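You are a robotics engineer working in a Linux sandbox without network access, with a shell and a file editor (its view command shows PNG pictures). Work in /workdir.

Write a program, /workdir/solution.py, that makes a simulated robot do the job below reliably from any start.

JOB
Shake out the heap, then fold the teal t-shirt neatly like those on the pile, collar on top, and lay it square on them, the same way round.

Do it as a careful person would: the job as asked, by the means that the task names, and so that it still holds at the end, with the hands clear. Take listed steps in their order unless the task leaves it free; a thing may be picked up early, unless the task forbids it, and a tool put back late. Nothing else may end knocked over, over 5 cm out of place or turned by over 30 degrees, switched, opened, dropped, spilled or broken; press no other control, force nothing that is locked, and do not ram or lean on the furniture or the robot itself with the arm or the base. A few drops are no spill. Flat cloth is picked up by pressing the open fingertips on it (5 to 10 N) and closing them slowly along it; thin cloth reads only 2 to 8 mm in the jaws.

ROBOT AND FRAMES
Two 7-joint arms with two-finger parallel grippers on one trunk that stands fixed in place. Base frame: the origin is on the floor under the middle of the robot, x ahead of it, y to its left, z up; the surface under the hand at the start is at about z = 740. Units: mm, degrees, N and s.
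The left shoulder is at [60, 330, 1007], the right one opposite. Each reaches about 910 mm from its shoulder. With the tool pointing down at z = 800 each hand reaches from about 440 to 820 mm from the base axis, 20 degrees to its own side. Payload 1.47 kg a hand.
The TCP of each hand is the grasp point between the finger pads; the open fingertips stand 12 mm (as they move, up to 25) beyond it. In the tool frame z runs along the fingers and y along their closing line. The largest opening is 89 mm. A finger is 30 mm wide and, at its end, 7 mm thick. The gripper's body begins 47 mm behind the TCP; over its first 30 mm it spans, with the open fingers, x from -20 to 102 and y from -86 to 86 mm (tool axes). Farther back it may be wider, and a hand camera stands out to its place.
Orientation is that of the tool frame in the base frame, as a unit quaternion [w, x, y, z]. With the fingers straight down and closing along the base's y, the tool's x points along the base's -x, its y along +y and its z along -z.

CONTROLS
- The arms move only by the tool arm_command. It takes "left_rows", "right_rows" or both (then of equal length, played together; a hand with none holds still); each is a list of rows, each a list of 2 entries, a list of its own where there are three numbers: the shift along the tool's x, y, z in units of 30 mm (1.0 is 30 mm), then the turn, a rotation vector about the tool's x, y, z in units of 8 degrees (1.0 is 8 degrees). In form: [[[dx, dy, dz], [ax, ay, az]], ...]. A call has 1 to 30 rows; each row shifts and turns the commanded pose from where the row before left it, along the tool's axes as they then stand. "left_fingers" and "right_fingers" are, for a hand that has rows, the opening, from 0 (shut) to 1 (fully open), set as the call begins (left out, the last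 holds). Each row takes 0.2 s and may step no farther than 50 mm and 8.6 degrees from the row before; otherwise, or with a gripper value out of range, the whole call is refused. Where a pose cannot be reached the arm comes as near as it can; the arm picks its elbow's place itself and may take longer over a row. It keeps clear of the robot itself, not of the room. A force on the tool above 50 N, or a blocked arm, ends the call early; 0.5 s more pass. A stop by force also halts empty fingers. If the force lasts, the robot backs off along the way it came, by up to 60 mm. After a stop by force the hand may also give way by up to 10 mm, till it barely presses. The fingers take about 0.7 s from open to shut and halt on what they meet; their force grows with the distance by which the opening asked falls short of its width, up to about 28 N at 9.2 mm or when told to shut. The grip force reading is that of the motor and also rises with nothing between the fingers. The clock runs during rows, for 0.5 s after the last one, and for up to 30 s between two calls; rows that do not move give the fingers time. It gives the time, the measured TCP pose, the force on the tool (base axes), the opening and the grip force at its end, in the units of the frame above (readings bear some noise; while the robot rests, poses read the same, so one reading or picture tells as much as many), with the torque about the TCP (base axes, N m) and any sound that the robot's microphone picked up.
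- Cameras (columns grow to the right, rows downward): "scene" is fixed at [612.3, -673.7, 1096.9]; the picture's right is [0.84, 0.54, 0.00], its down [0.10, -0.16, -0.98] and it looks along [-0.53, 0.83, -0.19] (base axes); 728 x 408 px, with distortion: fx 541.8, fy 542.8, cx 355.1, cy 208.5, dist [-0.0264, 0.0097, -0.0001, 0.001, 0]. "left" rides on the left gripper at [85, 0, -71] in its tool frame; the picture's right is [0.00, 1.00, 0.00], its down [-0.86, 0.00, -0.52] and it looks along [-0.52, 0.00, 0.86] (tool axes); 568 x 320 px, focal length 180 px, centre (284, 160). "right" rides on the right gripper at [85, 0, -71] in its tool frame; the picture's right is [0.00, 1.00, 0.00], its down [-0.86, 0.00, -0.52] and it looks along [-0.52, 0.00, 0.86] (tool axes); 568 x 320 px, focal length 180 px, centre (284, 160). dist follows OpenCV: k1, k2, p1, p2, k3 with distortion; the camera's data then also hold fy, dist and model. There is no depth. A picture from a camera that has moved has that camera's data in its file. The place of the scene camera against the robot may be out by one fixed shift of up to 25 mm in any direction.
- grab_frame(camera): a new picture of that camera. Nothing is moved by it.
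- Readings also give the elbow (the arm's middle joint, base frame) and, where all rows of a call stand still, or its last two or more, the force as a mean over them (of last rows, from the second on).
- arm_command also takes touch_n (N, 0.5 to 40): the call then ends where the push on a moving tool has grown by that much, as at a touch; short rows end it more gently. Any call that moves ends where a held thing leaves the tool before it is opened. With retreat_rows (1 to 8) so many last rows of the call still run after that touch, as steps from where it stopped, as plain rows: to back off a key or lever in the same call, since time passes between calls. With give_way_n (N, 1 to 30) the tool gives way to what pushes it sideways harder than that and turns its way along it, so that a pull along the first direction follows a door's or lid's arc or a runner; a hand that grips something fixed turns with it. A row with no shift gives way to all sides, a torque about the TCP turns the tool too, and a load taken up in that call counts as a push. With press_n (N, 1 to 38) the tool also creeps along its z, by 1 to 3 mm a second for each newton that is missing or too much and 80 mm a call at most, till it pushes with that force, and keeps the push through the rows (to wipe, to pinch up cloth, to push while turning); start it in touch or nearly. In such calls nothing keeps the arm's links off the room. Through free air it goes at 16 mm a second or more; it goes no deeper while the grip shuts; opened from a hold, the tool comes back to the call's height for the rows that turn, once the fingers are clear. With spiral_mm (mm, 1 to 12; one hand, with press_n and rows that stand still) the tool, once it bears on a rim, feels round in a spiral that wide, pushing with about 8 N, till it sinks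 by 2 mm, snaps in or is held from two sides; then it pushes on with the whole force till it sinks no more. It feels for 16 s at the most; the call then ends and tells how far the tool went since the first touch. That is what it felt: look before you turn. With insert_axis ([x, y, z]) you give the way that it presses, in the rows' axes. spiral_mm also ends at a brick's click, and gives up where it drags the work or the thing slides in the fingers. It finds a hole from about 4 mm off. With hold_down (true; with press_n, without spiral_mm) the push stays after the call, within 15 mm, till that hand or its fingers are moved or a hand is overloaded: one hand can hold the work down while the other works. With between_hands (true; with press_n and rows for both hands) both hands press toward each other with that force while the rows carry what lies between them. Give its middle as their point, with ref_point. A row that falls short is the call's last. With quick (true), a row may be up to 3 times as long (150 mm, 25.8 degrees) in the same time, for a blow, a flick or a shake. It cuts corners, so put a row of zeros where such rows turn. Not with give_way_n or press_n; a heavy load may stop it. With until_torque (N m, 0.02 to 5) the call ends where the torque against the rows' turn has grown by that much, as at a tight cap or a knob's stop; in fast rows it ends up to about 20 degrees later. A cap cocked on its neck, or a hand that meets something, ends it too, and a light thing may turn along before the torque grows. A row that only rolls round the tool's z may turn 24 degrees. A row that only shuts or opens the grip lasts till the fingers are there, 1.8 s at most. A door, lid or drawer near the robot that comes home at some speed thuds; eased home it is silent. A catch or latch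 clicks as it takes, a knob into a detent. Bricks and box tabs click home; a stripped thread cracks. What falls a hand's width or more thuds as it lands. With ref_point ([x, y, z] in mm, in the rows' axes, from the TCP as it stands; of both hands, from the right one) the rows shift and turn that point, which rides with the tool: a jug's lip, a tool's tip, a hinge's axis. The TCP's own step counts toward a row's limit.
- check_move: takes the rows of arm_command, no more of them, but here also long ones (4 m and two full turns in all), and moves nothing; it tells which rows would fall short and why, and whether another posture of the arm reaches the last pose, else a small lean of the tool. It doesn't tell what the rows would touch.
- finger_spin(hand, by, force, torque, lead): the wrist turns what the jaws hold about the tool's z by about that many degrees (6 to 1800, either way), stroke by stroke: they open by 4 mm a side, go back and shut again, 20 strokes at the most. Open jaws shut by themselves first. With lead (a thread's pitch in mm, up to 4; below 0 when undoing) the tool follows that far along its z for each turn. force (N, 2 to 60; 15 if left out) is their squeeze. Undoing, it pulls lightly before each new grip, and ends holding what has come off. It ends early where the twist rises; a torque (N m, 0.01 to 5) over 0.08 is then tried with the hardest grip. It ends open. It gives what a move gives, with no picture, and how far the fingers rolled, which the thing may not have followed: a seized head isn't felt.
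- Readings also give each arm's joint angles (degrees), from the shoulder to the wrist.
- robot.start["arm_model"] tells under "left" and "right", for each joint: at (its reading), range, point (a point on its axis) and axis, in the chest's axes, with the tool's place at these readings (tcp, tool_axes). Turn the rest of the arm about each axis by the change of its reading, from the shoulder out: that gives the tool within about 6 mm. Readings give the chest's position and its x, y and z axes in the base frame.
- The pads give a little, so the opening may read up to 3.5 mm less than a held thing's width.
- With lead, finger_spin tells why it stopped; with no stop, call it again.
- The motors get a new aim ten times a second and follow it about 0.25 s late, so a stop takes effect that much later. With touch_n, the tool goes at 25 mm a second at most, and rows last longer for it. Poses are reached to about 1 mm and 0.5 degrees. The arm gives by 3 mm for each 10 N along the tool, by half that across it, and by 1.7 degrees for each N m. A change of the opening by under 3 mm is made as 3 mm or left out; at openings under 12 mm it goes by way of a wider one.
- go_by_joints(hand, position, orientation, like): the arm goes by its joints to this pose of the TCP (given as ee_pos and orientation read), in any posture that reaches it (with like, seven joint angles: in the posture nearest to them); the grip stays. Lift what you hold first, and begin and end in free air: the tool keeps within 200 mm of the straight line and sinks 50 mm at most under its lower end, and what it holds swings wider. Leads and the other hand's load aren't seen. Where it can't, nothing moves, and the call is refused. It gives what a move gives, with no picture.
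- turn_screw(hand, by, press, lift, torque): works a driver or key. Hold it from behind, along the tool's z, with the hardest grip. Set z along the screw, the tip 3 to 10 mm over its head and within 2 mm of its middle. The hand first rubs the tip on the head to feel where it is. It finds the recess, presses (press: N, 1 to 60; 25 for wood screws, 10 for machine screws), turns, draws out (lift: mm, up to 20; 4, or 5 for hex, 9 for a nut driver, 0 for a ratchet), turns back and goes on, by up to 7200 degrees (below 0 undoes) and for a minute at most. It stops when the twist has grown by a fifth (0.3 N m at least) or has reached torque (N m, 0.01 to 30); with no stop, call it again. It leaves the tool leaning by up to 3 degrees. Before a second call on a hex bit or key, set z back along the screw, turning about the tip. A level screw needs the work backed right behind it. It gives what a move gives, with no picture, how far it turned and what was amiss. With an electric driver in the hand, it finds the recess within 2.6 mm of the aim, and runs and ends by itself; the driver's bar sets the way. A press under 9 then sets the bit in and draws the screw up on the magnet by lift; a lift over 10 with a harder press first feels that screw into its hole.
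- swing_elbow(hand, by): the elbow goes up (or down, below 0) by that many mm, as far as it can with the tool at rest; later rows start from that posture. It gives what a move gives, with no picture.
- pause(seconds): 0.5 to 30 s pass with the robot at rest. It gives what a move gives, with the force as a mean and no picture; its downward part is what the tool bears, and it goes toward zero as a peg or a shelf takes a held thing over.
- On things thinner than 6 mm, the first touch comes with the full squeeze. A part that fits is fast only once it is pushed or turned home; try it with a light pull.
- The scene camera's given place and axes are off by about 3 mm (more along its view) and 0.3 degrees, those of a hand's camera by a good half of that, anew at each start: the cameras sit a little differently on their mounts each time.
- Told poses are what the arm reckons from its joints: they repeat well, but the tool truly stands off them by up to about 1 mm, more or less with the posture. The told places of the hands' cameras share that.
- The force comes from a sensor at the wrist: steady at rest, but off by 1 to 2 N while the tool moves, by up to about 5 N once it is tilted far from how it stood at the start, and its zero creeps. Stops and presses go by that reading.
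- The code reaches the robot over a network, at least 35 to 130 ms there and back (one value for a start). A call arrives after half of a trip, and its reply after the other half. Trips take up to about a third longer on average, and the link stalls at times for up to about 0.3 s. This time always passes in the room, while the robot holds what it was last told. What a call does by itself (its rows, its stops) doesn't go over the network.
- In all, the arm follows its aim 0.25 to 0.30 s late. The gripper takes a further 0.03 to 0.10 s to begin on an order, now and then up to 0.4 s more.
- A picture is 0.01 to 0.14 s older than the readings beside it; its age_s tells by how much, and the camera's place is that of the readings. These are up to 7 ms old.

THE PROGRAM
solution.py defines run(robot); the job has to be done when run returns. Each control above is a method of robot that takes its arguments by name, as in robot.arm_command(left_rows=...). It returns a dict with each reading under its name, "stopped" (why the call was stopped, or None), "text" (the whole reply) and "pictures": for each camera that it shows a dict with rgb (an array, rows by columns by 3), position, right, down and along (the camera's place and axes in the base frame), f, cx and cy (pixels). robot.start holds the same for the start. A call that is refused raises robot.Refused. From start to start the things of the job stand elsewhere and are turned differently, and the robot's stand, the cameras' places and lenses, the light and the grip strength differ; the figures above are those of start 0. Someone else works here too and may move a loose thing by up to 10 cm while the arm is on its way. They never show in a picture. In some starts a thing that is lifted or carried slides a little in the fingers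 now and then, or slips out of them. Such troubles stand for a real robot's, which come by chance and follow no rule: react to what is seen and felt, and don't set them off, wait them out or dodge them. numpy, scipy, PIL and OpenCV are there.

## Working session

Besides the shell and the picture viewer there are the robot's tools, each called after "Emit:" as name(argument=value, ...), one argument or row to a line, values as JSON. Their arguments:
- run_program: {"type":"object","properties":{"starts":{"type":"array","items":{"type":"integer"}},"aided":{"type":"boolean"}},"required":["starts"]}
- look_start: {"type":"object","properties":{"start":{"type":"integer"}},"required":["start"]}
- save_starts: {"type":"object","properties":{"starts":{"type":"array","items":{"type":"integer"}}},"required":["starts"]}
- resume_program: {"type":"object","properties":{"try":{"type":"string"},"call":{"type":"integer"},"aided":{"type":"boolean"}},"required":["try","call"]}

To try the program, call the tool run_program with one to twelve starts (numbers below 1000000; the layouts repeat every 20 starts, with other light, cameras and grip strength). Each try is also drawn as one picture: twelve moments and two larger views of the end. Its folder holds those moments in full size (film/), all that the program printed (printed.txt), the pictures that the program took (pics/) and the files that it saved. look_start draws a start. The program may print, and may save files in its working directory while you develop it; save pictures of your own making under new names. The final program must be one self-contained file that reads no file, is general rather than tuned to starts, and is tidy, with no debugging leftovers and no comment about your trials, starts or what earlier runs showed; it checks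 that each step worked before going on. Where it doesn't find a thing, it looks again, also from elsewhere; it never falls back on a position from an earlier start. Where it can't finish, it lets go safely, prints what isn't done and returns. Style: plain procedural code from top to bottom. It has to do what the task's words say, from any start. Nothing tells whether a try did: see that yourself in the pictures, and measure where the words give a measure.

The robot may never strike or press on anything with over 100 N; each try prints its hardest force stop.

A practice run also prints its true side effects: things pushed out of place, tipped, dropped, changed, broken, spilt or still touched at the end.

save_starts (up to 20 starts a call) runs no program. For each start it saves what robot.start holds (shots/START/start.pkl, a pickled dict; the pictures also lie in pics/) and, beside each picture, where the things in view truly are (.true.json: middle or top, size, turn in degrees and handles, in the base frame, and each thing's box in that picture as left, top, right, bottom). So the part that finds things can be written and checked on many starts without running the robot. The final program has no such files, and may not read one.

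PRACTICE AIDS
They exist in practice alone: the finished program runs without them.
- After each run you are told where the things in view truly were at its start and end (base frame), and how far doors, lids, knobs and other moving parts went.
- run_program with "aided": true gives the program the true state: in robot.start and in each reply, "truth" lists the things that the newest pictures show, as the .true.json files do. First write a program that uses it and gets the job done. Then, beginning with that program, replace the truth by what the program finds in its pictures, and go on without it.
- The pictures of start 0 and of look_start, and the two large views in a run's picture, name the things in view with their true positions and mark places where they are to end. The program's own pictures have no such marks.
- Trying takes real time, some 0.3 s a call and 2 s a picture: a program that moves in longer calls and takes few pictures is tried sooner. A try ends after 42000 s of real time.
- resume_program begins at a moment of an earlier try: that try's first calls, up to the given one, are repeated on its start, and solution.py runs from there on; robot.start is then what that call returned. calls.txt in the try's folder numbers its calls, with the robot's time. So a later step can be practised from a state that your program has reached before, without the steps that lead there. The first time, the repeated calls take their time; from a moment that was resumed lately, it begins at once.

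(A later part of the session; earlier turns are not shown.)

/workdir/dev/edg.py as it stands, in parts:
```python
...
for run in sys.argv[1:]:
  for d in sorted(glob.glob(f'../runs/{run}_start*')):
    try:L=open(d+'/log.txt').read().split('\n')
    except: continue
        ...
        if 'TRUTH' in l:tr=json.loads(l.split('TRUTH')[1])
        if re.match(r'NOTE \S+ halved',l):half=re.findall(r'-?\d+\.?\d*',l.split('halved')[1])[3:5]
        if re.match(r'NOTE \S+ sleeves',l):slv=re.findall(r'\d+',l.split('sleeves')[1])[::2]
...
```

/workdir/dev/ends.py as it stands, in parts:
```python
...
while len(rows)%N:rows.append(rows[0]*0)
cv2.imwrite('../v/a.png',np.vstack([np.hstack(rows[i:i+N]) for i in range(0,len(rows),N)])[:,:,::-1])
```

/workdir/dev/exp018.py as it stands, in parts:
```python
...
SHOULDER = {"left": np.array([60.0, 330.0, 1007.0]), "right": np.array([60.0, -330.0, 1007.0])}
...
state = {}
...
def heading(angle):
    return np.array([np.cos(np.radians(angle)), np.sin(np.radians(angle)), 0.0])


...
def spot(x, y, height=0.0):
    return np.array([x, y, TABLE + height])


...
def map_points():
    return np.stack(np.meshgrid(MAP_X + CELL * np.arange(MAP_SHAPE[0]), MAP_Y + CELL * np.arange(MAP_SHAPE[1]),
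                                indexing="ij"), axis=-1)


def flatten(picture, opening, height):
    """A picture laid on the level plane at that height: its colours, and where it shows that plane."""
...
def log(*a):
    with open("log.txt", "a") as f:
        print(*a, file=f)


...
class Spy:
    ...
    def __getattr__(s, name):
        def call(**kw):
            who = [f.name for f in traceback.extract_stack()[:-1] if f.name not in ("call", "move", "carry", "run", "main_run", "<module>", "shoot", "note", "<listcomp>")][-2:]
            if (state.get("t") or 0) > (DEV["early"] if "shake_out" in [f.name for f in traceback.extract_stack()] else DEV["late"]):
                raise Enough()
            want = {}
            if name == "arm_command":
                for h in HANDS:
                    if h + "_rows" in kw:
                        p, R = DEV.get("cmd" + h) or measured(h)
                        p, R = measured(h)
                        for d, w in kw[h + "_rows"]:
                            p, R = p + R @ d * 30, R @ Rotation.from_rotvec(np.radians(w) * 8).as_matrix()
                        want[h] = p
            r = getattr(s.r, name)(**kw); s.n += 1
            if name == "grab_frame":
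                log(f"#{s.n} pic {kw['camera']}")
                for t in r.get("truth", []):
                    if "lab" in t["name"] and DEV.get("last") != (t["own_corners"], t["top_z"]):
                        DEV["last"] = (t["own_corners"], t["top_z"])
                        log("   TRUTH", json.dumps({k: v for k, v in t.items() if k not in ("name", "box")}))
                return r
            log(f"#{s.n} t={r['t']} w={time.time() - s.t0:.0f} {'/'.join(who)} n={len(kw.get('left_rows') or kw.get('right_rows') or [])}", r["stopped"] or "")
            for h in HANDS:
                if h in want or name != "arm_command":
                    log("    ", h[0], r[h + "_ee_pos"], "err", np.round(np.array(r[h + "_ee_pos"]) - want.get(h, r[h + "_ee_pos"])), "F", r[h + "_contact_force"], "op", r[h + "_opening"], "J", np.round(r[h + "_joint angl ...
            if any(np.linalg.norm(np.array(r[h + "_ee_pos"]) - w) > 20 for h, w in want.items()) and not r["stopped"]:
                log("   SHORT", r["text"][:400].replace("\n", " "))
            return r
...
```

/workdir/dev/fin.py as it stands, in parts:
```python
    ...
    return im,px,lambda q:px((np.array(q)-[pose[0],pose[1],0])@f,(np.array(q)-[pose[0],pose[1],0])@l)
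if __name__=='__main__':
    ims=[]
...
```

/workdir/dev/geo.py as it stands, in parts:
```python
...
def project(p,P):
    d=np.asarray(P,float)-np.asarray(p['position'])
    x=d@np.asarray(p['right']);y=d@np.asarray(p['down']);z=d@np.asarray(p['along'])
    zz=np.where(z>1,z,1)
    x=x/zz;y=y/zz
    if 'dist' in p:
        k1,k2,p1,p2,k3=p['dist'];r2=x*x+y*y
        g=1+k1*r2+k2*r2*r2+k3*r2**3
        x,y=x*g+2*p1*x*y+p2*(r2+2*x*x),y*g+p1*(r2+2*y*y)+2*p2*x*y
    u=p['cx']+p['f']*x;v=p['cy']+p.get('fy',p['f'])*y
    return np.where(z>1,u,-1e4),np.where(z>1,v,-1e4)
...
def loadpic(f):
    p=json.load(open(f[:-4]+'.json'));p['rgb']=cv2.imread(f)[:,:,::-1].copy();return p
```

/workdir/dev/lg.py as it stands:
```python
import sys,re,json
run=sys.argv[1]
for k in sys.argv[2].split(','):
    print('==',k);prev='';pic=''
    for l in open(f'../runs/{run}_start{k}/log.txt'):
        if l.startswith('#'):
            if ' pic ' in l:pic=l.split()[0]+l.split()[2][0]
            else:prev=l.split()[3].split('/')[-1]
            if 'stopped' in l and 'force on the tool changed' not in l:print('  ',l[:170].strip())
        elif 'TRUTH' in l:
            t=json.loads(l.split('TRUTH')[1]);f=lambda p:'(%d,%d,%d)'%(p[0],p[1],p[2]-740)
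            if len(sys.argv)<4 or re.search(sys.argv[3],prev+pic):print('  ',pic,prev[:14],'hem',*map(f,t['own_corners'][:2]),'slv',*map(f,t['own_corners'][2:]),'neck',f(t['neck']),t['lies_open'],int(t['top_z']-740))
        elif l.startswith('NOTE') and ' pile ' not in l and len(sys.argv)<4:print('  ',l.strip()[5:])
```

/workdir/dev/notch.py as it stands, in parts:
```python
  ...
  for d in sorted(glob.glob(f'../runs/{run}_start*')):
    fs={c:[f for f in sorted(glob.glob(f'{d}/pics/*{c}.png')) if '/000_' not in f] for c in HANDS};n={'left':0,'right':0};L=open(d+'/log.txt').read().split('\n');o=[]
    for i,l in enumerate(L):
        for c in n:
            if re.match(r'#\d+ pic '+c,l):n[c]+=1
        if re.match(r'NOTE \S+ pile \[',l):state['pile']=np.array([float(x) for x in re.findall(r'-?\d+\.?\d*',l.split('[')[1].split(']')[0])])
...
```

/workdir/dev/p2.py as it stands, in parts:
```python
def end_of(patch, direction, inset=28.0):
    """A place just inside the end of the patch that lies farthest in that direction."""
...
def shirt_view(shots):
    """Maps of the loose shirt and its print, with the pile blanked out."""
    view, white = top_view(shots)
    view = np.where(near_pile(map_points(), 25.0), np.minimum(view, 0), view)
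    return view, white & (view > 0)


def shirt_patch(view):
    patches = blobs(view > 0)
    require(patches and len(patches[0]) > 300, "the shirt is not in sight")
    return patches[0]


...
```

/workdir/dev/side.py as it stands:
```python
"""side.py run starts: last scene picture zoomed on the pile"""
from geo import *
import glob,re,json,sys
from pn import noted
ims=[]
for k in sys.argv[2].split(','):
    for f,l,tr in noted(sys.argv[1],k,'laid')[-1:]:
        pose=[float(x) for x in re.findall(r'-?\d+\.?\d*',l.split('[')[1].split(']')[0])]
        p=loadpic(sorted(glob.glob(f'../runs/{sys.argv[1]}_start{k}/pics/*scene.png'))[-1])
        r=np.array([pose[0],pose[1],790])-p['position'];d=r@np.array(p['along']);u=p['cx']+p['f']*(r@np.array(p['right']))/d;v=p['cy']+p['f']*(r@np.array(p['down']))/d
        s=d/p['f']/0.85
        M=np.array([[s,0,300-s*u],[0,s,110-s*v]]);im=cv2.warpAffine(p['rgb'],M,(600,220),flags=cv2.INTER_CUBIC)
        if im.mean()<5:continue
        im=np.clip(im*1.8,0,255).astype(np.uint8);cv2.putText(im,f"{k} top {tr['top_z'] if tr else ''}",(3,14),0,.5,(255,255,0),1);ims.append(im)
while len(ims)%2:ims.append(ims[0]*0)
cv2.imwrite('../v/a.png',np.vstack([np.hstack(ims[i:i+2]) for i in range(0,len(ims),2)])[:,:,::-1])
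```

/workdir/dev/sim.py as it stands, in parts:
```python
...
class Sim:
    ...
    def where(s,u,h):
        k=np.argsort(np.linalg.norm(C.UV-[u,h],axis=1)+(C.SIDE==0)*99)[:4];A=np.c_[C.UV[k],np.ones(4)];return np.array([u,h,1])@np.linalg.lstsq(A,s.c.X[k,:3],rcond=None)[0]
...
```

View /workdir/v/seq018.png

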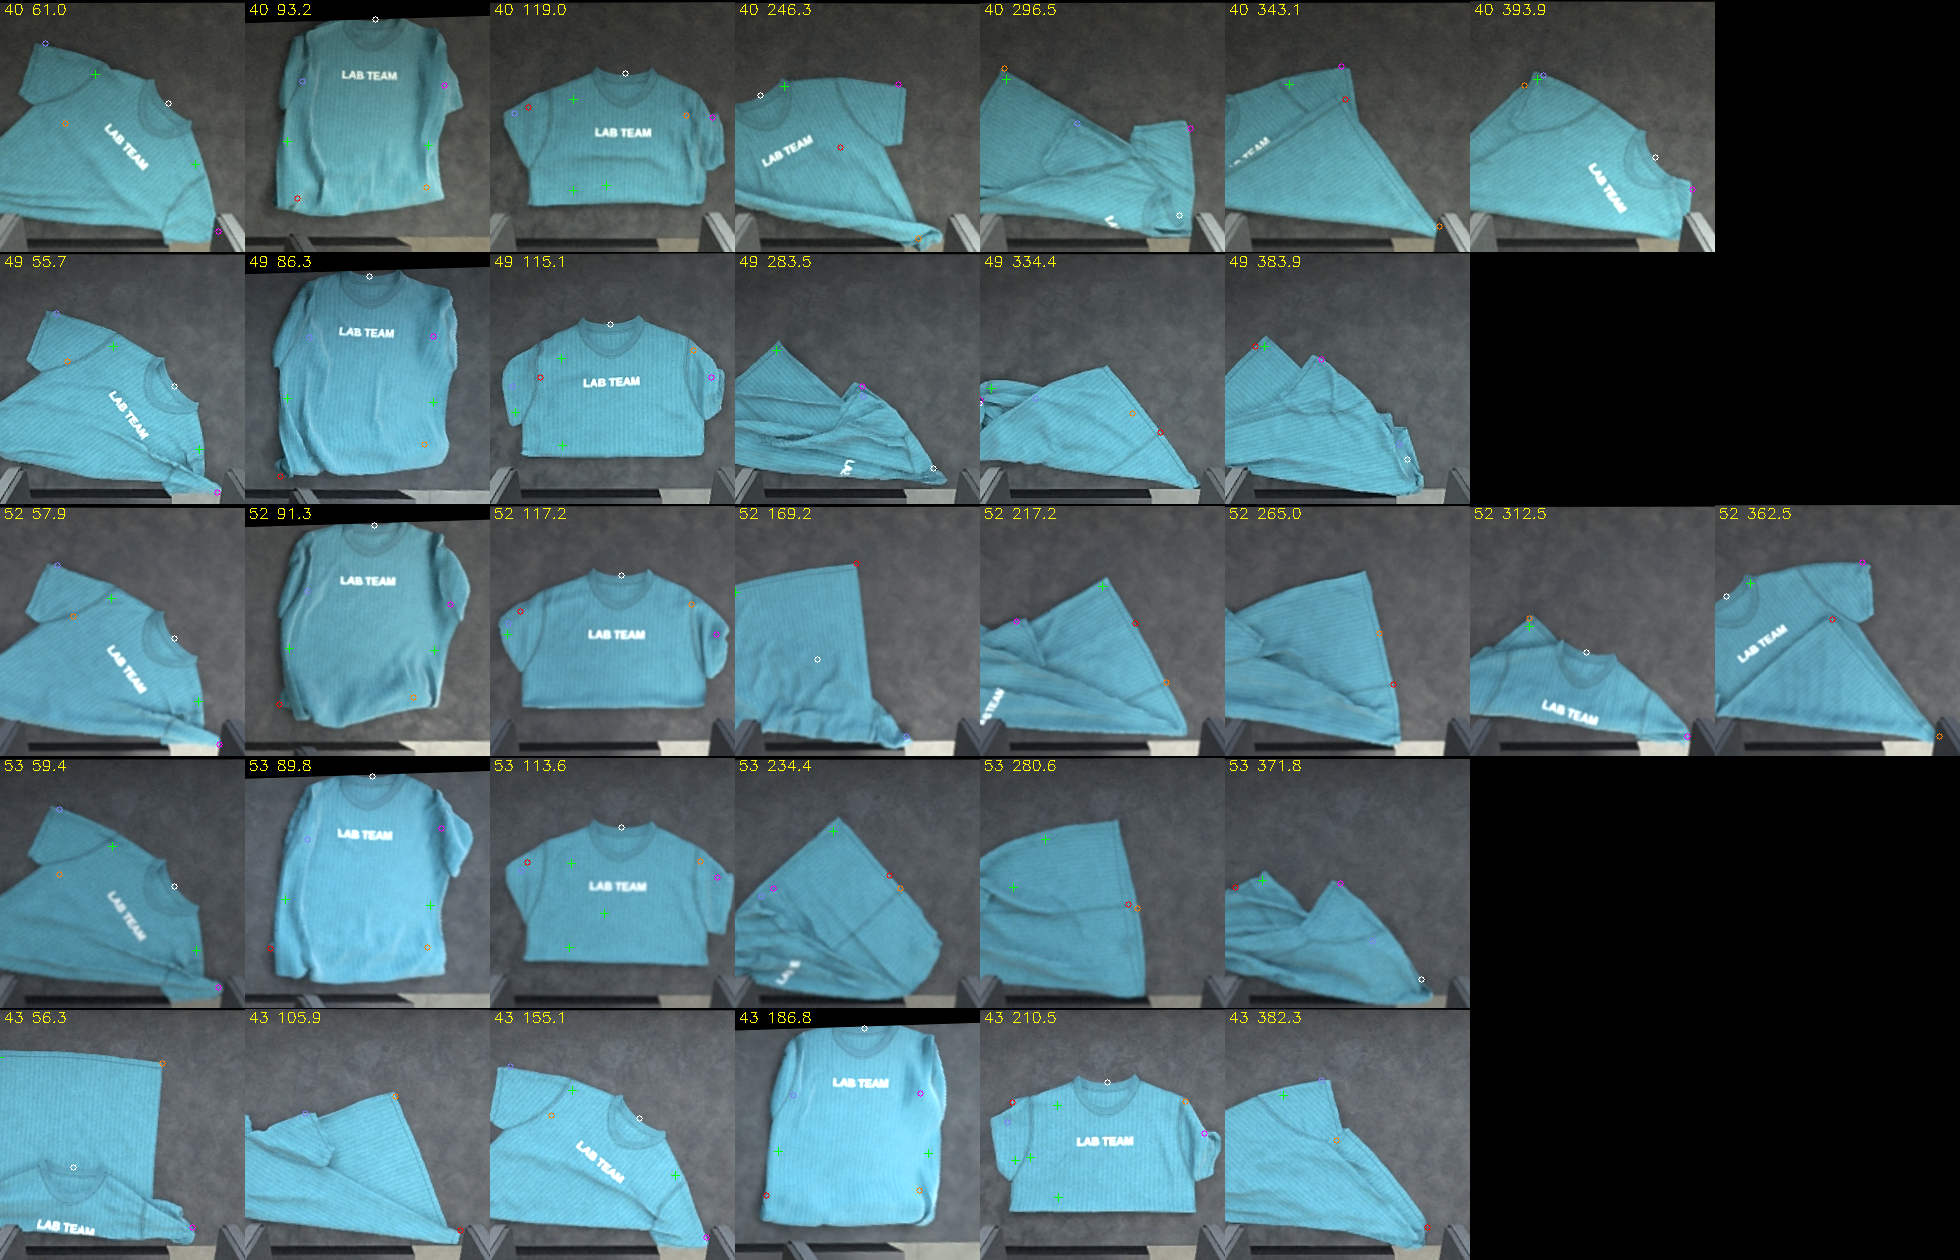

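```bash
cd /workdir/dev; python3 lg.py 018 40,52,43,44,55 | cut -c1-150 | awk '/setback/{p=1} /^==/{p=0;print} / flat /{p=0} p' | grep -v "#[0-9]*s hang_and" | head -150
```

```text
== 40
   159.3 setback some of the shirt juts out
   163.8 beside 162
   #104l go_to_lookout hem (439,-244,2) (354,-291,2) slv (443,-59,4) (442,-33,7) neck (465,-18,57) 0.22 97
   195.5 end [ 326.6 -316.   740. ] [ 383.8 -133.4  740. ] None 8152
   #117l hang_and_trail hem (451,-483,46) (427,-653,392) slv (391,-486,52) (496,-287,1) neck (404,-420,2) 0.21 429
   217.6 corner [ 484.1 -292.   740. ]
   229.7 span 714.12
   #131l go_to_lookout hem (431,-285,2) (186,-496,35) slv (603,-441,1) (285,117,16) neck (571,-69,2) 0.57 52
   246.3 collar [577.3 -61.2  27.2] [585.3 -59.2  27.2] 0.87
   246.3 end [ 596.3 -133.2  740. ] [ 406.  -221.7  740. ] [577.3 -61.2  27.2] 20954
   #142l hang_and_trail hem (405,-227,16) (446,-325,1) slv (440,-663,104) (427,-604,11) neck (440,-702,343) 0.2 412
   268.1 corner [ 420.7 -252.7  740. ]
   280.4 span 744.8
   #156l go_to_lookout hem (285,173,13) (644,-66,3) slv (484,-567,1) (496,-263,13) neck (247,-538,6) 0.59 46
   296.5 collar None
   296.5 end [616.1 -70.7 740. ] [ 384.2 -238.5  740. ] None 21636
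   #167l hang_and_trail hem (517,-619,3) (447,-705,387) slv (389,-376,18) (495,-162,8) neck (383,-298,2) 0.31 411
   316.7 corner [ 413.9 -169.   740. ]
   328.7 span 761.94
   #181l go_to_lookout hem (562,-325,9) (219,-579,7) slv (651,-314,1) (374,150,49) neck (512,33,13) 0.56 63
   343.1 collar [560.3  32.7  36.2] [546.3   0.7  40.7] 0.42
   343.1 end [ 601.6 -173.   740. ] [ 407.3 -211.9  740. ] [560.3  32.7  36.2] 19878
   #192l hang_and_trail hem (359,-191,5) (383,-458,2) slv (443,-720,274) (433,-431,5) neck (501,-683,200) 0.21 413
   364.3 corner [ 361.6 -216.9  740. ]
   376.4 span 746.72
   #206l go_to_lookout hem (315,191,2) (600,-146,4) slv (319,-601,8) (626,-198,9) neck (404,-500,2) 0.57 47
   393.9 collar [ 420.7 -511.   -55.7] [ 396.7 -543.   -56.4] 0.54
   393.9 end [ 614.1 -183.4  740. ] [ 382.8 -256.1  740. ] [ 420.7 -511.   -55.7] 20902
== 52
   117.2 setback forced at sleeves
   124.6 end [479.1 -49.3 740. ] [ 452.4 -336.2  740. ] [ 649.4 -341.    -0.3] 20446
   #80l hang_and_trail hem (370,-439,23) (425,-318,9) slv (307,-382,1) (436,-697,382) neck (405,-648,72) 0.19 417
   144.7 corner [ 400.2 -346.   740. ]
   153.7 span 613.28
   #94l go_to_lookout hem (670,-329,4) (574,144,13) slv (369,115,1) (202,-462,11) neck (409,-223,2) 0.6 42
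   169.2 collar None
   169.2 end [589.6   1.  740. ] [ 412.3 -144.6  740. ] None 22901
   #105l hang_and_trail hem (453,-627,80) (467,-682,267) slv (461,-338,22) (432,-324,1) neck (445,-173,8) 0.26 411
   190.8 corner [ 424.  -186.9  740. ]
   202.0 span 741.78
   #119l go_to_lookout hem (506,-421,2) (347,-503,5) slv (514,-99,2) (508,43,1) neck (273,133,62) 0.56 67
   217.2 collar None
   217.2 end [ 607.1 -331.3  740. ] [ 377.3 -212.9  740. ] None 20871
   #130l hang_and_trail hem (456,-704,259) (433,-707,110) slv (333,-354,1) (406,-373,11) neck (389,-235,24) 0.24 421
   238.2 corner [ 371.8 -246.8  740. ]
   248.6 span 645.11
   #144l go_to_lookout hem (344,-456,3) (480,-416,2) slv (519,101,3) (539,19,5) neck (323,164,68) 0.58 87
   265.0 collar None
   265.0 end [512.1  83.4 740. ] [ 403.9 -193.5  740. ] None 21765
   #155l hang_and_trail hem (404,-186,12) (456,-399,5) slv (439,-695,398) (458,-243,1) neck (459,-592,47) 0.23 414
   284.2 corner [ 420. -199.  740.]
   296.3 span 778.94
   #169l go_to_lookout hem (332,178,47) (522,-162,10) slv (201,-588,7) (381,51,5) neck (429,-314,2) 0.36 70
   312.5 collar [ 429.8 -362.2  -19.8] [ 415.8 -394.2  -28.8] 0.47
   312.5 end [ 499.5 -160.4  740. ] [ 338.6 -230.7  740. ] [ 429.8 -362.2  -19.8] 12822
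   #180l hang_and_trail hem (430,-662,2) (445,-700,406) slv (408,-489,15) (383,-127,3) neck (458,-339,1) 0.26 413
   334.2 corner [ 393.6 -147.3  740. ]
   346.9 span 780.0
   #194l go_to_lookout hem (519,-316,5) (203,-605,29) slv (671,-398,3) (337,129,25) neck (581,-31,2) 0.63 31
   362.5 collar [593.6 -28.   35.8] [595.6 -20.   35. ] 0.95
   362.5 end [615.1 -96.  740. ] [ 422.1 -218.9  740. ] [593.6 -28.   35.8] 24368
   #205l hang_and_trail hem (351,-204,9) (502,-375,2) slv (433,-670,101) (453,-660,1) neck (446,-709,345) 0.22 412
   384.0 corner [ 353.2 -235.   740. ]
   394.8 span 717.95
== 43
   249.5 setback forced at done
   253.9 beside 587
   #154l go_to_lookout hem (434,14,19) (463,-19,30) slv (478,-53,13) (441,-91,28) neck (461,33,76) 0.12 125
   288.1 end [ 425.1 -137.2  740. ] [404.  -39.7 740. ] None 4475
   #167l hang_and_trail hem (404,-483,2) (410,-644,60) slv (443,-664,257) (342,-660,1) neck (447,-621,118) 0.11 412
   308.4 corner [ 424.3 -501.9  740. ]
   308.4 setback the shirt is not held by an end
   #180l go_to_lookout hem (449,-103,2) (387,-236,31) slv (450,-461,9) (342,-223,1) neck (466,-302,21) 0.25 60
   333.1 end [419.2 -94.9 740. ] [ 395.2 -320.3  740. ] [ 525.9 -415.7   26.6] 9586
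   #193l hang_and_trail hem (440,-684,371) (410,-625,13) slv (413,-177,4) (472,-350,13) neck (460,-246,2) 0.22 413
   353.7 corner [ 370.1 -193.   740. ]
   365.6 span 736.19
   #207l go_to_lookout hem (237,-546,14) (472,-302,7) slv (323,167,28) (634,-260,8) neck (472,78,11) 0.57 73
   382.3 collar None
   382.3 end [ 592.7 -158.1  740. ] [ 394.3 -195.7  740. ] None 19890
== 44
   159.9 setback forced at done
   163.3 beside 0
   #104l go_to_lookout hem (353,-301,6) (340,-287,18) slv (431,-47,8) (446,-7,14) neck (465,-8,76) 0.22 101
   195.9 end [ 406.3 -325.6  740. ] [ 377.2 -140.3  740. ] None 7967
   #117l hang_and_trail hem (441,-666,318) (441,-667,278) slv (342,-420,1) (482,-397,1) neck (334,-342,3) 0.21 428
   215.5 corner [ 334.1 -312.6  740. ]
   225.3 span 645.27
   #131l go_to_lookout hem (277,-457,4) (309,-459,2) slv (522,8,2) (456,32,38) neck (315,137,10) 0.49 66
   242.3 collar None
   242.3 end [502.8  -2.5 740. ] [ 358.7 -199.9  740. ] None 17243
   #142l hang_and_trail hem (387,-168,2) (366,-409,27) slv (442,-704,406) (501,-401,12) neck (451,-540,74) 0.24 411
   262.6 corner [ 378.4 -186.8  740. ]
   275.2 span 756.84
   #156l go_to_lookout hem (294,198,2) (451,-110,15) slv (200,-574,25) (692,-91,6) neck (534,-430,2) 0.64 36
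   290.4 collar [ 549.5 -437.   -43.2] [ 547.5 -429.   -46.2] 0.92
   #163s lay_flat hem (196,-112,35) (232,-519,30) slv (297,-505,423) (292,-166,457) neck (347,-354,559) 0.16 629
   #172l go_to_lookout hem (305,-100,2) (306,-507,2) slv (577,-497,1) (609,-154,7) neck (781,-351,2) 0.68 36
== 55
   156.0 setback forced at done
   160.1 beside 281
   #104l go_to_lookout hem (386,-267,2) (394,-327,15) slv (447,4,1) (447,-34,16) neck (444,13,59) 0.25 100
   193.5 end [ 425.9 -364.   740. ] [ 395.4 -141.1  740. ] None 9771
   #117l hang_and_trail hem (472,-704,133) (428,-675,354) slv (359,-523,26) (393,-525,1) neck (382,-335,7) 0.18 418
   212.5 corner [ 367.2 -357.5  740. ]
   223.1 span 632.57
   #131l go_to_lookout hem (466,-455,14) (240,-440,10) slv (464,-105,2) (492,-7,1) neck (316,151,14) 0.44 48
   238.1 collar None
   238.1 end [485.  -15.3 740. ] [ 326.8 -206.2  740. ] None 17117
   #142l hang_and_trail hem (425,-441,12) (382,-208,10) slv (446,-291,15) (438,-697,405) neck (487,-601,56) 0.24 409
   259.9 corner [ 368.5 -232.   740. ]
   271.8 span 751.69
   #156l go_to_lookout hem (533,-170,2) (332,186,15) slv (689,-79,4) (207,-553,19) neck (538,-403,3) 0.62 43
   287.2 collar None
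   287.2 end [665.1 -72.5 740. ] [ 408.  -225.1  740. ] None 23962
   #167l hang_and_trail hem (464,-153,2) (448,-362,26) slv (439,-701,399) (437,-281,1) neck (465,-644,36) 0.26 415
   308.7 corner [ 450.1 -180.2  740. ]
   321.5 span 780.0
   #181l go_to_lookout hem (340,173,9) (530,-151,6) slv (221,-602,4) (725,-130,2) neck (544,-468,2) 0.66 41
   336.7 collar [ 558.6 -477.2  -48.7] [ 558.6 -481.2  -48. ] 0.87
   #188s lay_flat hem (178,-134,46) (259,-477,2) slv (296,-547,435) (260,-200,454) neck (321,-343,542) 0.14 622
   #197l go_to_lookout hem (263,-144,2) (273,-465,6) slv (611,-532,1) (583,-204,1) neck (760,-345,2) 0.65 43
```

```bash
cd /workdir/dev; python3 edg.py 013 015; grep -n "Z_PATH\|462" p2_013.py p2_015.py p2_017.py | cut -c1-220; python3 side.py 018 43,44,45,53,46,54,55,59
```

```text
013 0 old az  18 x509 y242 ['371.33', '-0.57'] (-176,-114) (-180,117) (142,-138) (142,142) R 129 138 138 141 L 138 147 141 top 828.0
013 12 old az   3 x480 y279 ['368.67', '-5.47'] (-176,-118) (-167,130) (169,-137) (154,134) R 138 141 141 135 L 138 144 138 top 823.0
013 14 old az  -3 x528 y245 ['370.33', '-2.94'] (-179,-108) (-175,133) (148,-150) (136,128) R 132 135 141 150 L 153 144 138 top 833.0
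013 15 old az   2 x520 y277 ['370.67', '-0.41'] (-183,-92) (-169,130) (156,-155) (149,130) R 132 141 144 153 L 135 150 132 top 834.0
013 16 old az   2 x522 y277 ['375.33', '-1.88'] (-156,-126) (-179,136) (161,-135) (143,133) R 132 132 138 141 L 150 156 144 top 836.0
013 18 old az   8 x452 y274 ['366.67', '-1.72'] (-177,-120) (-165,140) (139,-147) (141,133) R 135 135 141 144 L 147 147 144 top 828.0
013 2 old az   8 x525 y203 ['378.0', '-0.25'] (-187,-131) (-180,137) (157,-142) (153,135) R 138 141 144 135 L 147 147 141 top 821.0
013 3 old az  15 x492 y261 ['383.33', '-13.11'] (-179,-114) (-171,127) (172,-137) (131,133) R 129 129 135 144 L 138 147 135 top 836.0
013 8 old az  14 x476 y266 ['380.0', '-1.15'] (-167,-121) (-181,134) (156,-137) (142,143) R 132 135 144 141 L 144 150 147 top 825.0
013 9 old az -12 x430 y264 ['373.33', '-0.08'] (-217,-139) (-181,110) (151,-119) (129,99) R 156 150 147 132 L 132 150 135 top 841.0
015 17 old az  10 x493 y275 ['377.67', '0.08'] (-193,-116) (-180,141) (150,-134) (148,135) R 135 135 132 135 L 144 144 135 top 817.0
015 3 old az  16 x492 y261 ['378.67', '-3.27'] (-180,-120) (-176,143) (155,-143) (146,140) R 129 144 138 147 L 159 147 144 top 820.0
015 5 old az -15 x535 y244 ['377.33', '-1.72'] (-187,-121) (-180,141) (164,-138) (137,127) R 138 141 144 147 L 144 144 132 top 815.0
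015 6 old az -10 x510 y213 ['380.33', '-1.8'] (-186,-115) (-175,134) (162,-136) (142,113) R 135 135 141 147 L 144 147 132 top 820.0
p2_013.py:222:Z_PATH = [(20.0, 462.0, 0.0), (-160.0, 282.0, 6.0), (-75.0, 215.0, 4.0), (42.0, 85.0, 1.0), (110.0, 25.0, 0.0)]
p2_013.py:301:    legs = [(side_pair(pile, along, span, left, PILE_HEIGHT + height, turn), 40) for left, height, turn in Z_PATH]
p2_015.py:209:Z_PATH = [(20.0, 462.0, 0.0), (-175.0, 267.0, 4.0), (-80.0, 185.0, 3.0), (25.0, 65.0, 1.0), (112.0, 25.0, 0.0)]
p2_015.py:295:    legs = [(side_pair(pile, along, span, left, PILE_HEIGHT + height, turn), 40) for left, height, turn in Z_PATH]
p2_017.py:214:Z_PATH = [(20.0, 462.0, 0.0), (-175.0, 267.0, 4.0), (-80.0, 185.0, 3.0), (25.0, 65.0, 1.0), (112.0, 25.0, 0.0)]
p2_017.py:304:    legs = [(side_pair(pile, along, span, left, PILE_HEIGHT + height, turn, 1.0), 40) for left, height, turn in Z_PATH]
```

View /workdir/v/a.png

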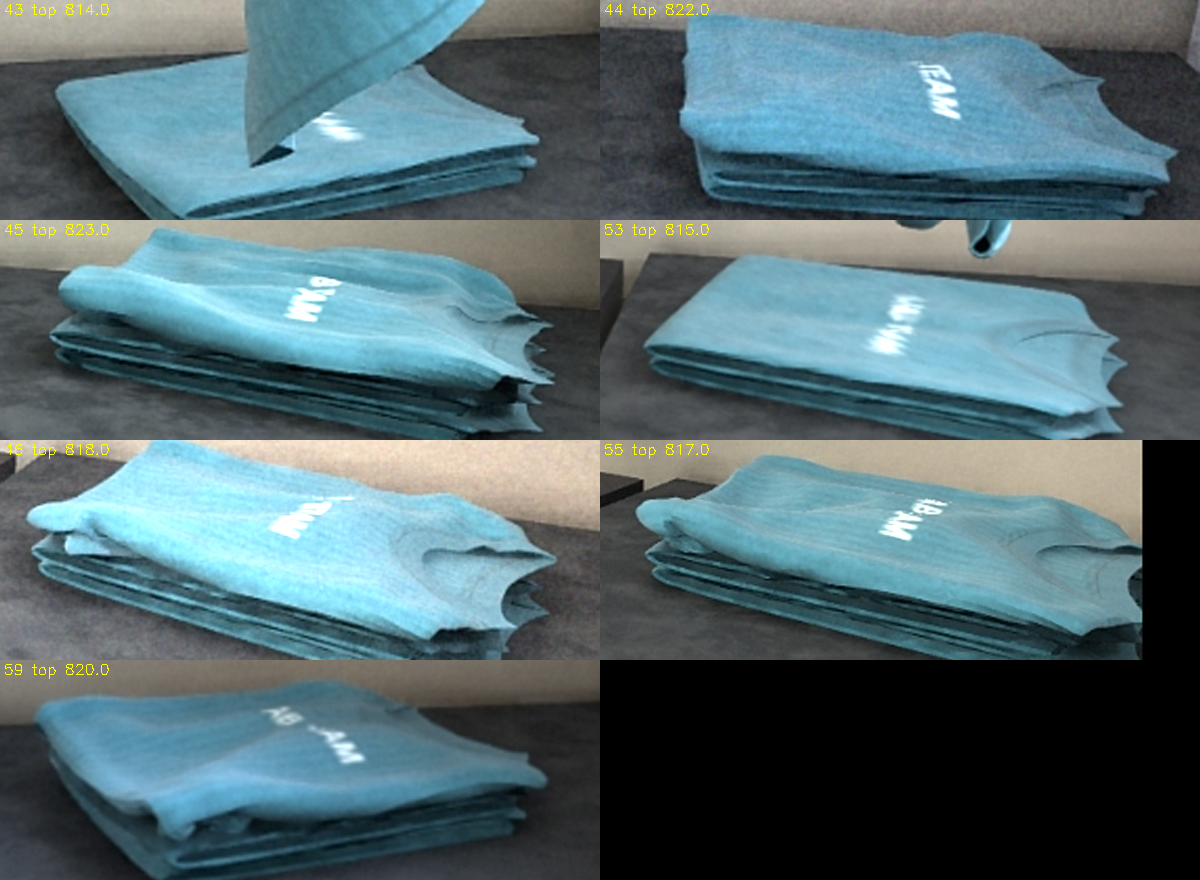

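```bash
cd /workdir/dev; cat geo.py | head -40; cat > states.py <<'E'
"""collect the surveys after each diagonal lay -> /tmp/states.pkl"""
from geo import *
import re,json,sys,glob,pickle
sys.path.insert(0,'..');import solution as S
S.note=lambda *a:None
out=[]
for run in sys.argv[1:]:
  for d in sorted(glob.glob(f'../runs/{run}_start*')):
    fs={c:[f for f in sorted(glob.glob(f'{d}/pics/*{c}.png')) if '/000_' not in f] for c in('left','right')};n={'left':0,'right':0};tr=None;span=0;fresh=False
    for l in open(d+'/log.txt'):
        for c in n:
            if re.match(r'#\d+ pic '+c,l):n[c]+=1
        if 'TRUTH' in l:tr=json.loads(l.split('TRUTH')[1])
        m=re.match(r'NOTE (\S+) (\w+) (.*)',l)
        if not m:continue
        v=[float(x) for x in re.findall(r'-?\d+\.?\d*',m[3])]
        if m[2]=='pile' and len(v)==4 and v[3]>.8:pile=np.array(v[:3])
        if m[2]=='span' and v[0]>500:span=v[0];fresh=True
        if m[2]=='collar' and fresh:
            fresh=False;S.state['pile']=pile
            try:shots=[(loadpic(fs[c][n[c]-1]),88.) for c in n]
            except Exception as e:print(d,e);continue
            for p,_ in shots:
                for k in('position','right','down','along'):p[k]=np.array(p[k])
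            view,white=S.shirt_view(shots)
            rgb=[S.flatten(p,o,5.) for p,o in shots];im=np.where(rgb[1][1][...,None],rgb[1][0],rgb[0][0]*rgb[0][1][...,None])
            left=S.map_points()[...,1]>-80;im=np.where((left&rgb[0][1])[...,None],rgb[0][0],im)
            out.append(dict(name=d[8:].replace('_start',' ')+' '+m[1],view=view.astype(np.int8),white=white,im=im.astype(np.uint8),tr=tr,span=span,pile=pile,v=v))
pickle.dump(out,open('/tmp/states.pkl','wb'));print(len(out))
E
python3 states.py 013 015 017 018
```

```text
import pickle,numpy as np,cv2,json
def project(p,P):
    d=np.asarray(P,float)-np.asarray(p['position'])
    x=d@np.asarray(p['right']);y=d@np.asarray(p['down']);z=d@np.asarray(p['along'])
    zz=np.where(z>1,z,1)
    x=x/zz;y=y/zz
    if 'dist' in p:
        k1,k2,p1,p2,k3=p['dist'];r2=x*x+y*y
        g=1+k1*r2+k2*r2*r2+k3*r2**3
        x,y=x*g+2*p1*x*y+p2*(r2+2*x*x),y*g+p1*(r2+2*y*y)+2*p2*x*y
    u=p['cx']+p['f']*x;v=p['cy']+p.get('fy',p['f'])*y
    return np.where(z>1,u,-1e4),np.where(z>1,v,-1e4)
def ortho(p,z=740,x0=0,x1=1000,y0=-1000,y1=700,s=2.0):
    xs=np.arange(x1,x0,-s);ys=np.arange(y1,y0,-s)
    X,Y=np.meshgrid(xs,ys,indexing='ij')
    u,v=project(p,np.stack([X,Y,np.full_like(X,z)],-1))
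    return cv2.remap(np.ascontiguousarray(p['rgb']),u.astype(np.float32),v.astype(np.float32),cv2.INTER_LINEAR)
def grid(im,x1=1000,y1=700,s=2.0,step=100):
    im=im.copy();h,w=im.shape[:2];ov=im.copy()
    for x in range(int(x1//step*step),int(x1-h*s),-step):
        r=int((x1-x)/s);cv2.line(ov,(0,r),(w,r),(255,255,0),1)
    for y in range(int(y1//step*step),int(y1-w*s),-step):
        c=int((y1-y)/s);cv2.line(ov,(c,0),(c,h),(255,255,0),1)
    im=cv2.addWeighted(im,.8,ov,.2,0)
    for x in range(int(x1//step*step),int(x1-h*s),-step):
        r=int((x1-x)/s);cv2.putText(im,str(x),(2,r-2),0,.35,(255,255,0),1)
    for y in range(int(y1//step*step),int(y1-w*s),-step):
        c=int((y1-y)/s);cv2.putText(im,str(y),(c+2,h-4),0,.35,(255,255,0),1)
    return im
def loadpic(f):
    p=json.load(open(f[:-4]+'.json'));p['rgb']=cv2.imread(f)[:,:,::-1].copy();return p
115
```

```bash
cd /workdir/dev; cat > stv.py <<'E'
import pickle,sys,cv2,numpy as np
sys.path.insert(0,'..');import solution as S
S.note=lambda *a:None
A=pickle.load(open('/tmp/states.pkl','rb'))
def good(a):
    v=a['v'];return len(v)==7 and v[6]>.65 and -59<v[5]<20
def draw(a,marks,k=0.72):
    im=np.clip(a['im']*1.35,0,255).astype(np.uint8)[::-1,::-1].copy();px=lambda p:(int(459-(p[1]-S.MAP_Y)/3),int(259-(p[0]-S.MAP_X)/3))
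    if a['tr']:
        for p,c in zip(a['tr']['own_corners']+[a['tr']['neck']],[(255,0,0),(255,128,0),(255,0,255),(128,128,255),(255,255,255)]):cv2.circle(im,px(p),4,c,2)
    for p,c in marks:cv2.drawMarker(im,px(p),c,0,14,2)
    im=cv2.resize(im[35:250,85:400],None,fx=k,fy=k,interpolation=cv2.INTER_AREA);cv2.putText(im,a['name']+f" {a['span']:.0f}",(3,12),0,.42,(255,255,0),1);return im
def sheet(ims,n=8):
    while len(ims)%n:ims.append(ims[0]*0)
    cv2.imwrite('../v/a.png',np.vstack([np.hstack(ims[i:i+n]) for i in range(0,len(ims),n)])[:,:,::-1])
if __name__=='__main__':
    ims=[]
    for a in A:
        if good(a):continue
        patch=S.shirt_patch(a['view']);ims.append(draw(a,[(S.end_of(patch,S.heading(16)),(0,255,0))]))
    print(len(ims));sheet(ims)
E
python3 stv.py
```

```text
58
```

View /workdir/v/a.png

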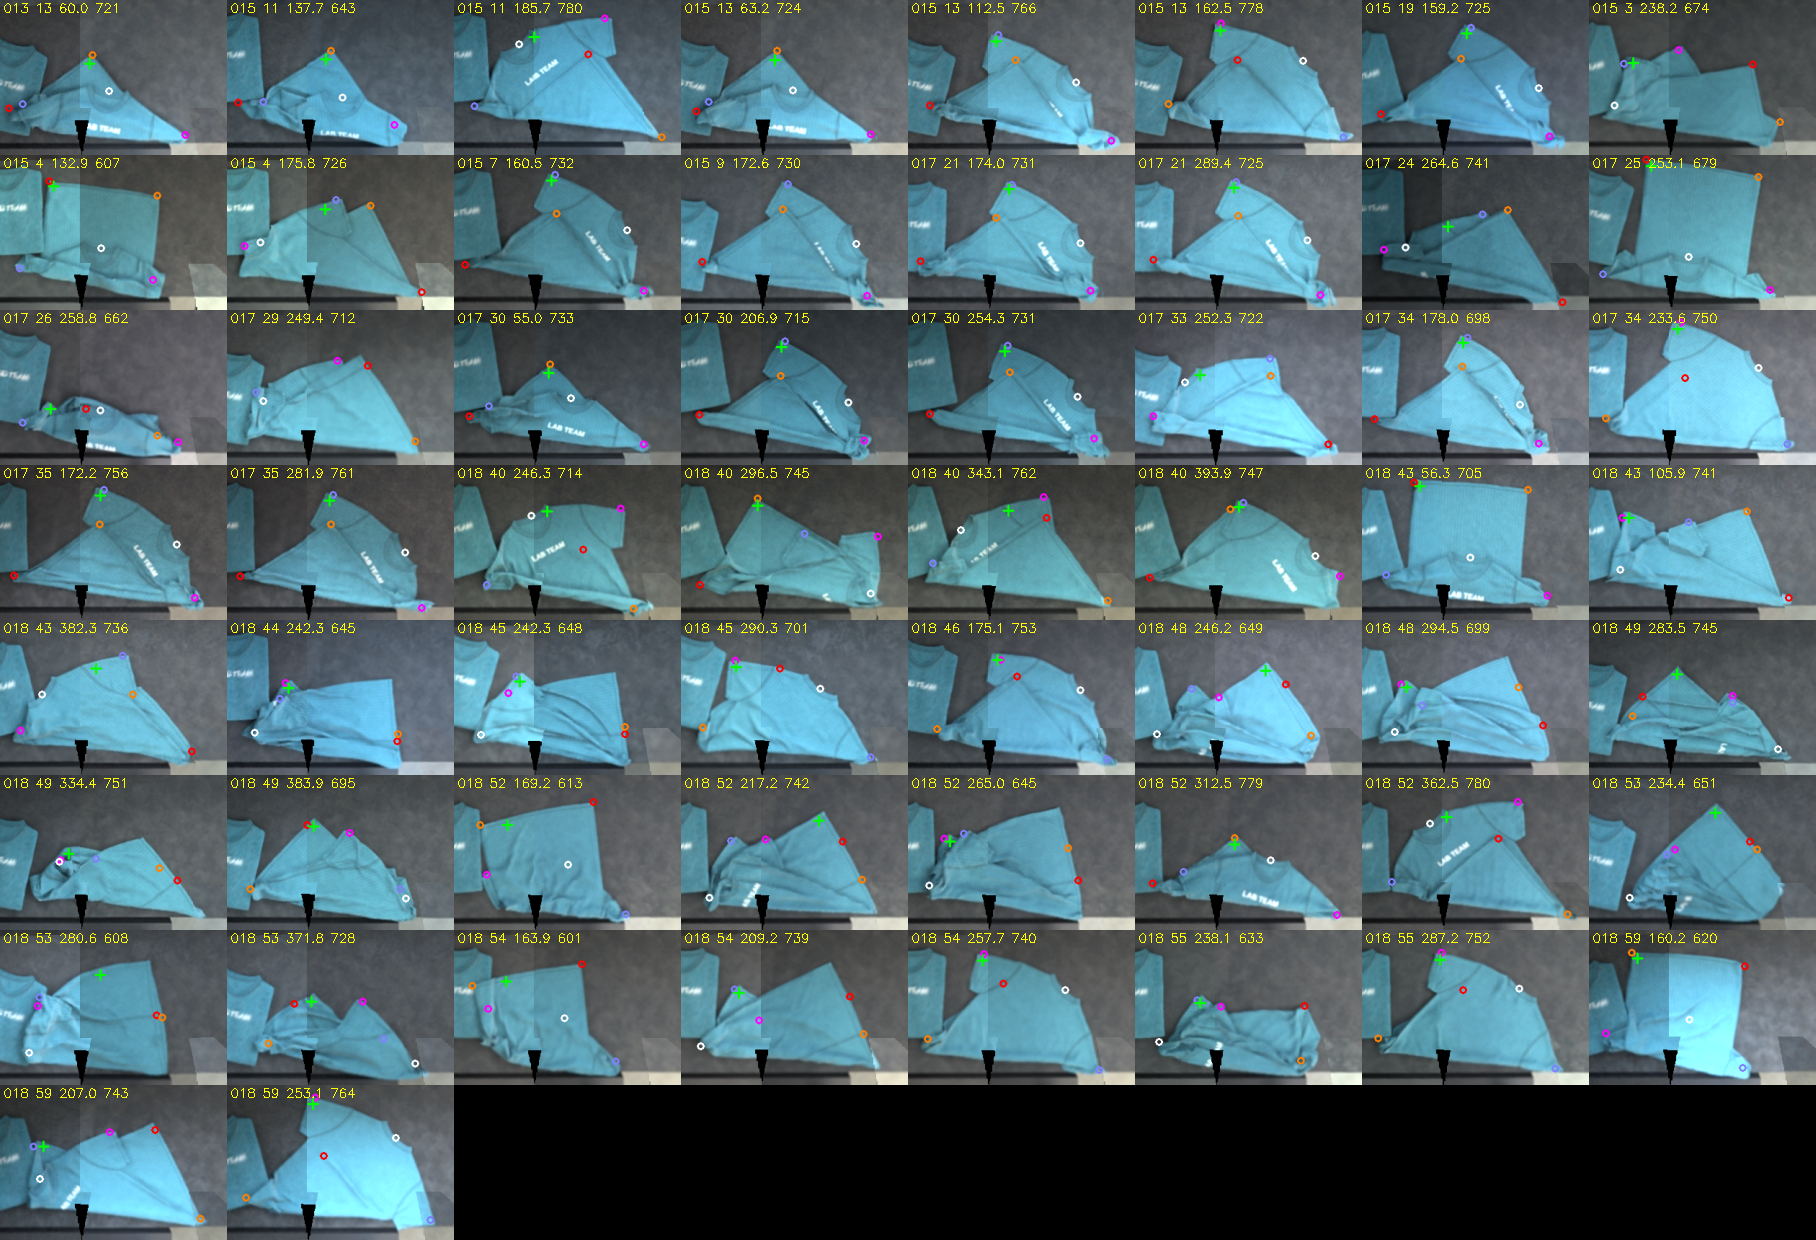

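```bash
cd /workdir/dev; cat > stw.py <<'E'
from stv import *
def free_corner(view):
    disc = cv2.getStructuringElement(cv2.MORPH_ELLIPSE, (33, 33)).astype(np.float32)
    bare = cv2.filter2D((view < 0).astype(np.float32), -1, disc / disc.sum())
    corners = S.map_points()[(view > 0) & (bare > TH)]
    corners = corners[corners[:, 0] > 440.0]
    return S.spot(*corners[np.argmax(corners @ S.heading(HD)[:2])]) if len(corners) else None
def pick(view,wanted):
    patch=S.shirt_patch(view);middle=S.spot(*patch.mean(0))
    ends=[S.end_of(patch,S.heading(a),20.) for a in range(0,360,15)]
    ends=[e for e in ends if 215<np.linalg.norm((e-S.SHOULDER['right'])[:2])<790 and e[0]>195]
    return min(ends,key=lambda e:-np.linalg.norm(e-middle) if wanted is None else np.linalg.norm(e-wanted))
def kind(a,p):
    d=[np.linalg.norm(np.array(c[:2])-p[:2]) for c in a['tr']['own_corners']]
    return 'S' if min(d[2:])<55 else 'H' if min(d[:2])<55 else '-'
B=[a for a in A if not good(a)]
from collections import Counter
print('now',Counter(kind(a,pick(a['view'],S.end_of(S.shirt_patch(a['view']),S.heading(16)))) for a in B))
for TH in (.58,.61,.64,.67):
  for HD in (16,30,40):
    print(TH,HD,Counter(kind(a,pick(a['view'],free_corner(a['view']))) for a in B))
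TH,HD=.61,35
sheet([draw(a,[(pick(a['view'],free_corner(a['view'])),(0,255,0))]) for a in B])
E
python3 stw.py
```

```text
now Counter({'S': 29, '-': 18, 'H': 11})
0.58 16 Counter({'S': 30, 'H': 14, '-': 14})
0.58 30 Counter({'S': 31, 'H': 14, '-': 13})
0.58 40 Counter({'S': 31, 'H': 14, '-': 13})
0.61 16 Counter({'S': 29, '-': 15, 'H': 14})
0.61 30 Counter({'S': 30, 'H': 14, '-': 14})
0.61 40 Counter({'S': 30, 'H': 14, '-': 14})
0.64 16 Counter({'S': 32, 'H': 16, '-': 10})
0.64 30 Counter({'S': 34, 'H': 16, '-': 8})
0.64 40 Counter({'S': 34, 'H': 16, '-': 8})
0.67 16 Counter({'S': 27, 'H': 21, '-': 10})
0.67 30 Counter({'S': 28, 'H': 21, '-': 9})
0.67 40 Counter({'S': 28, 'H': 21, '-': 9})
```

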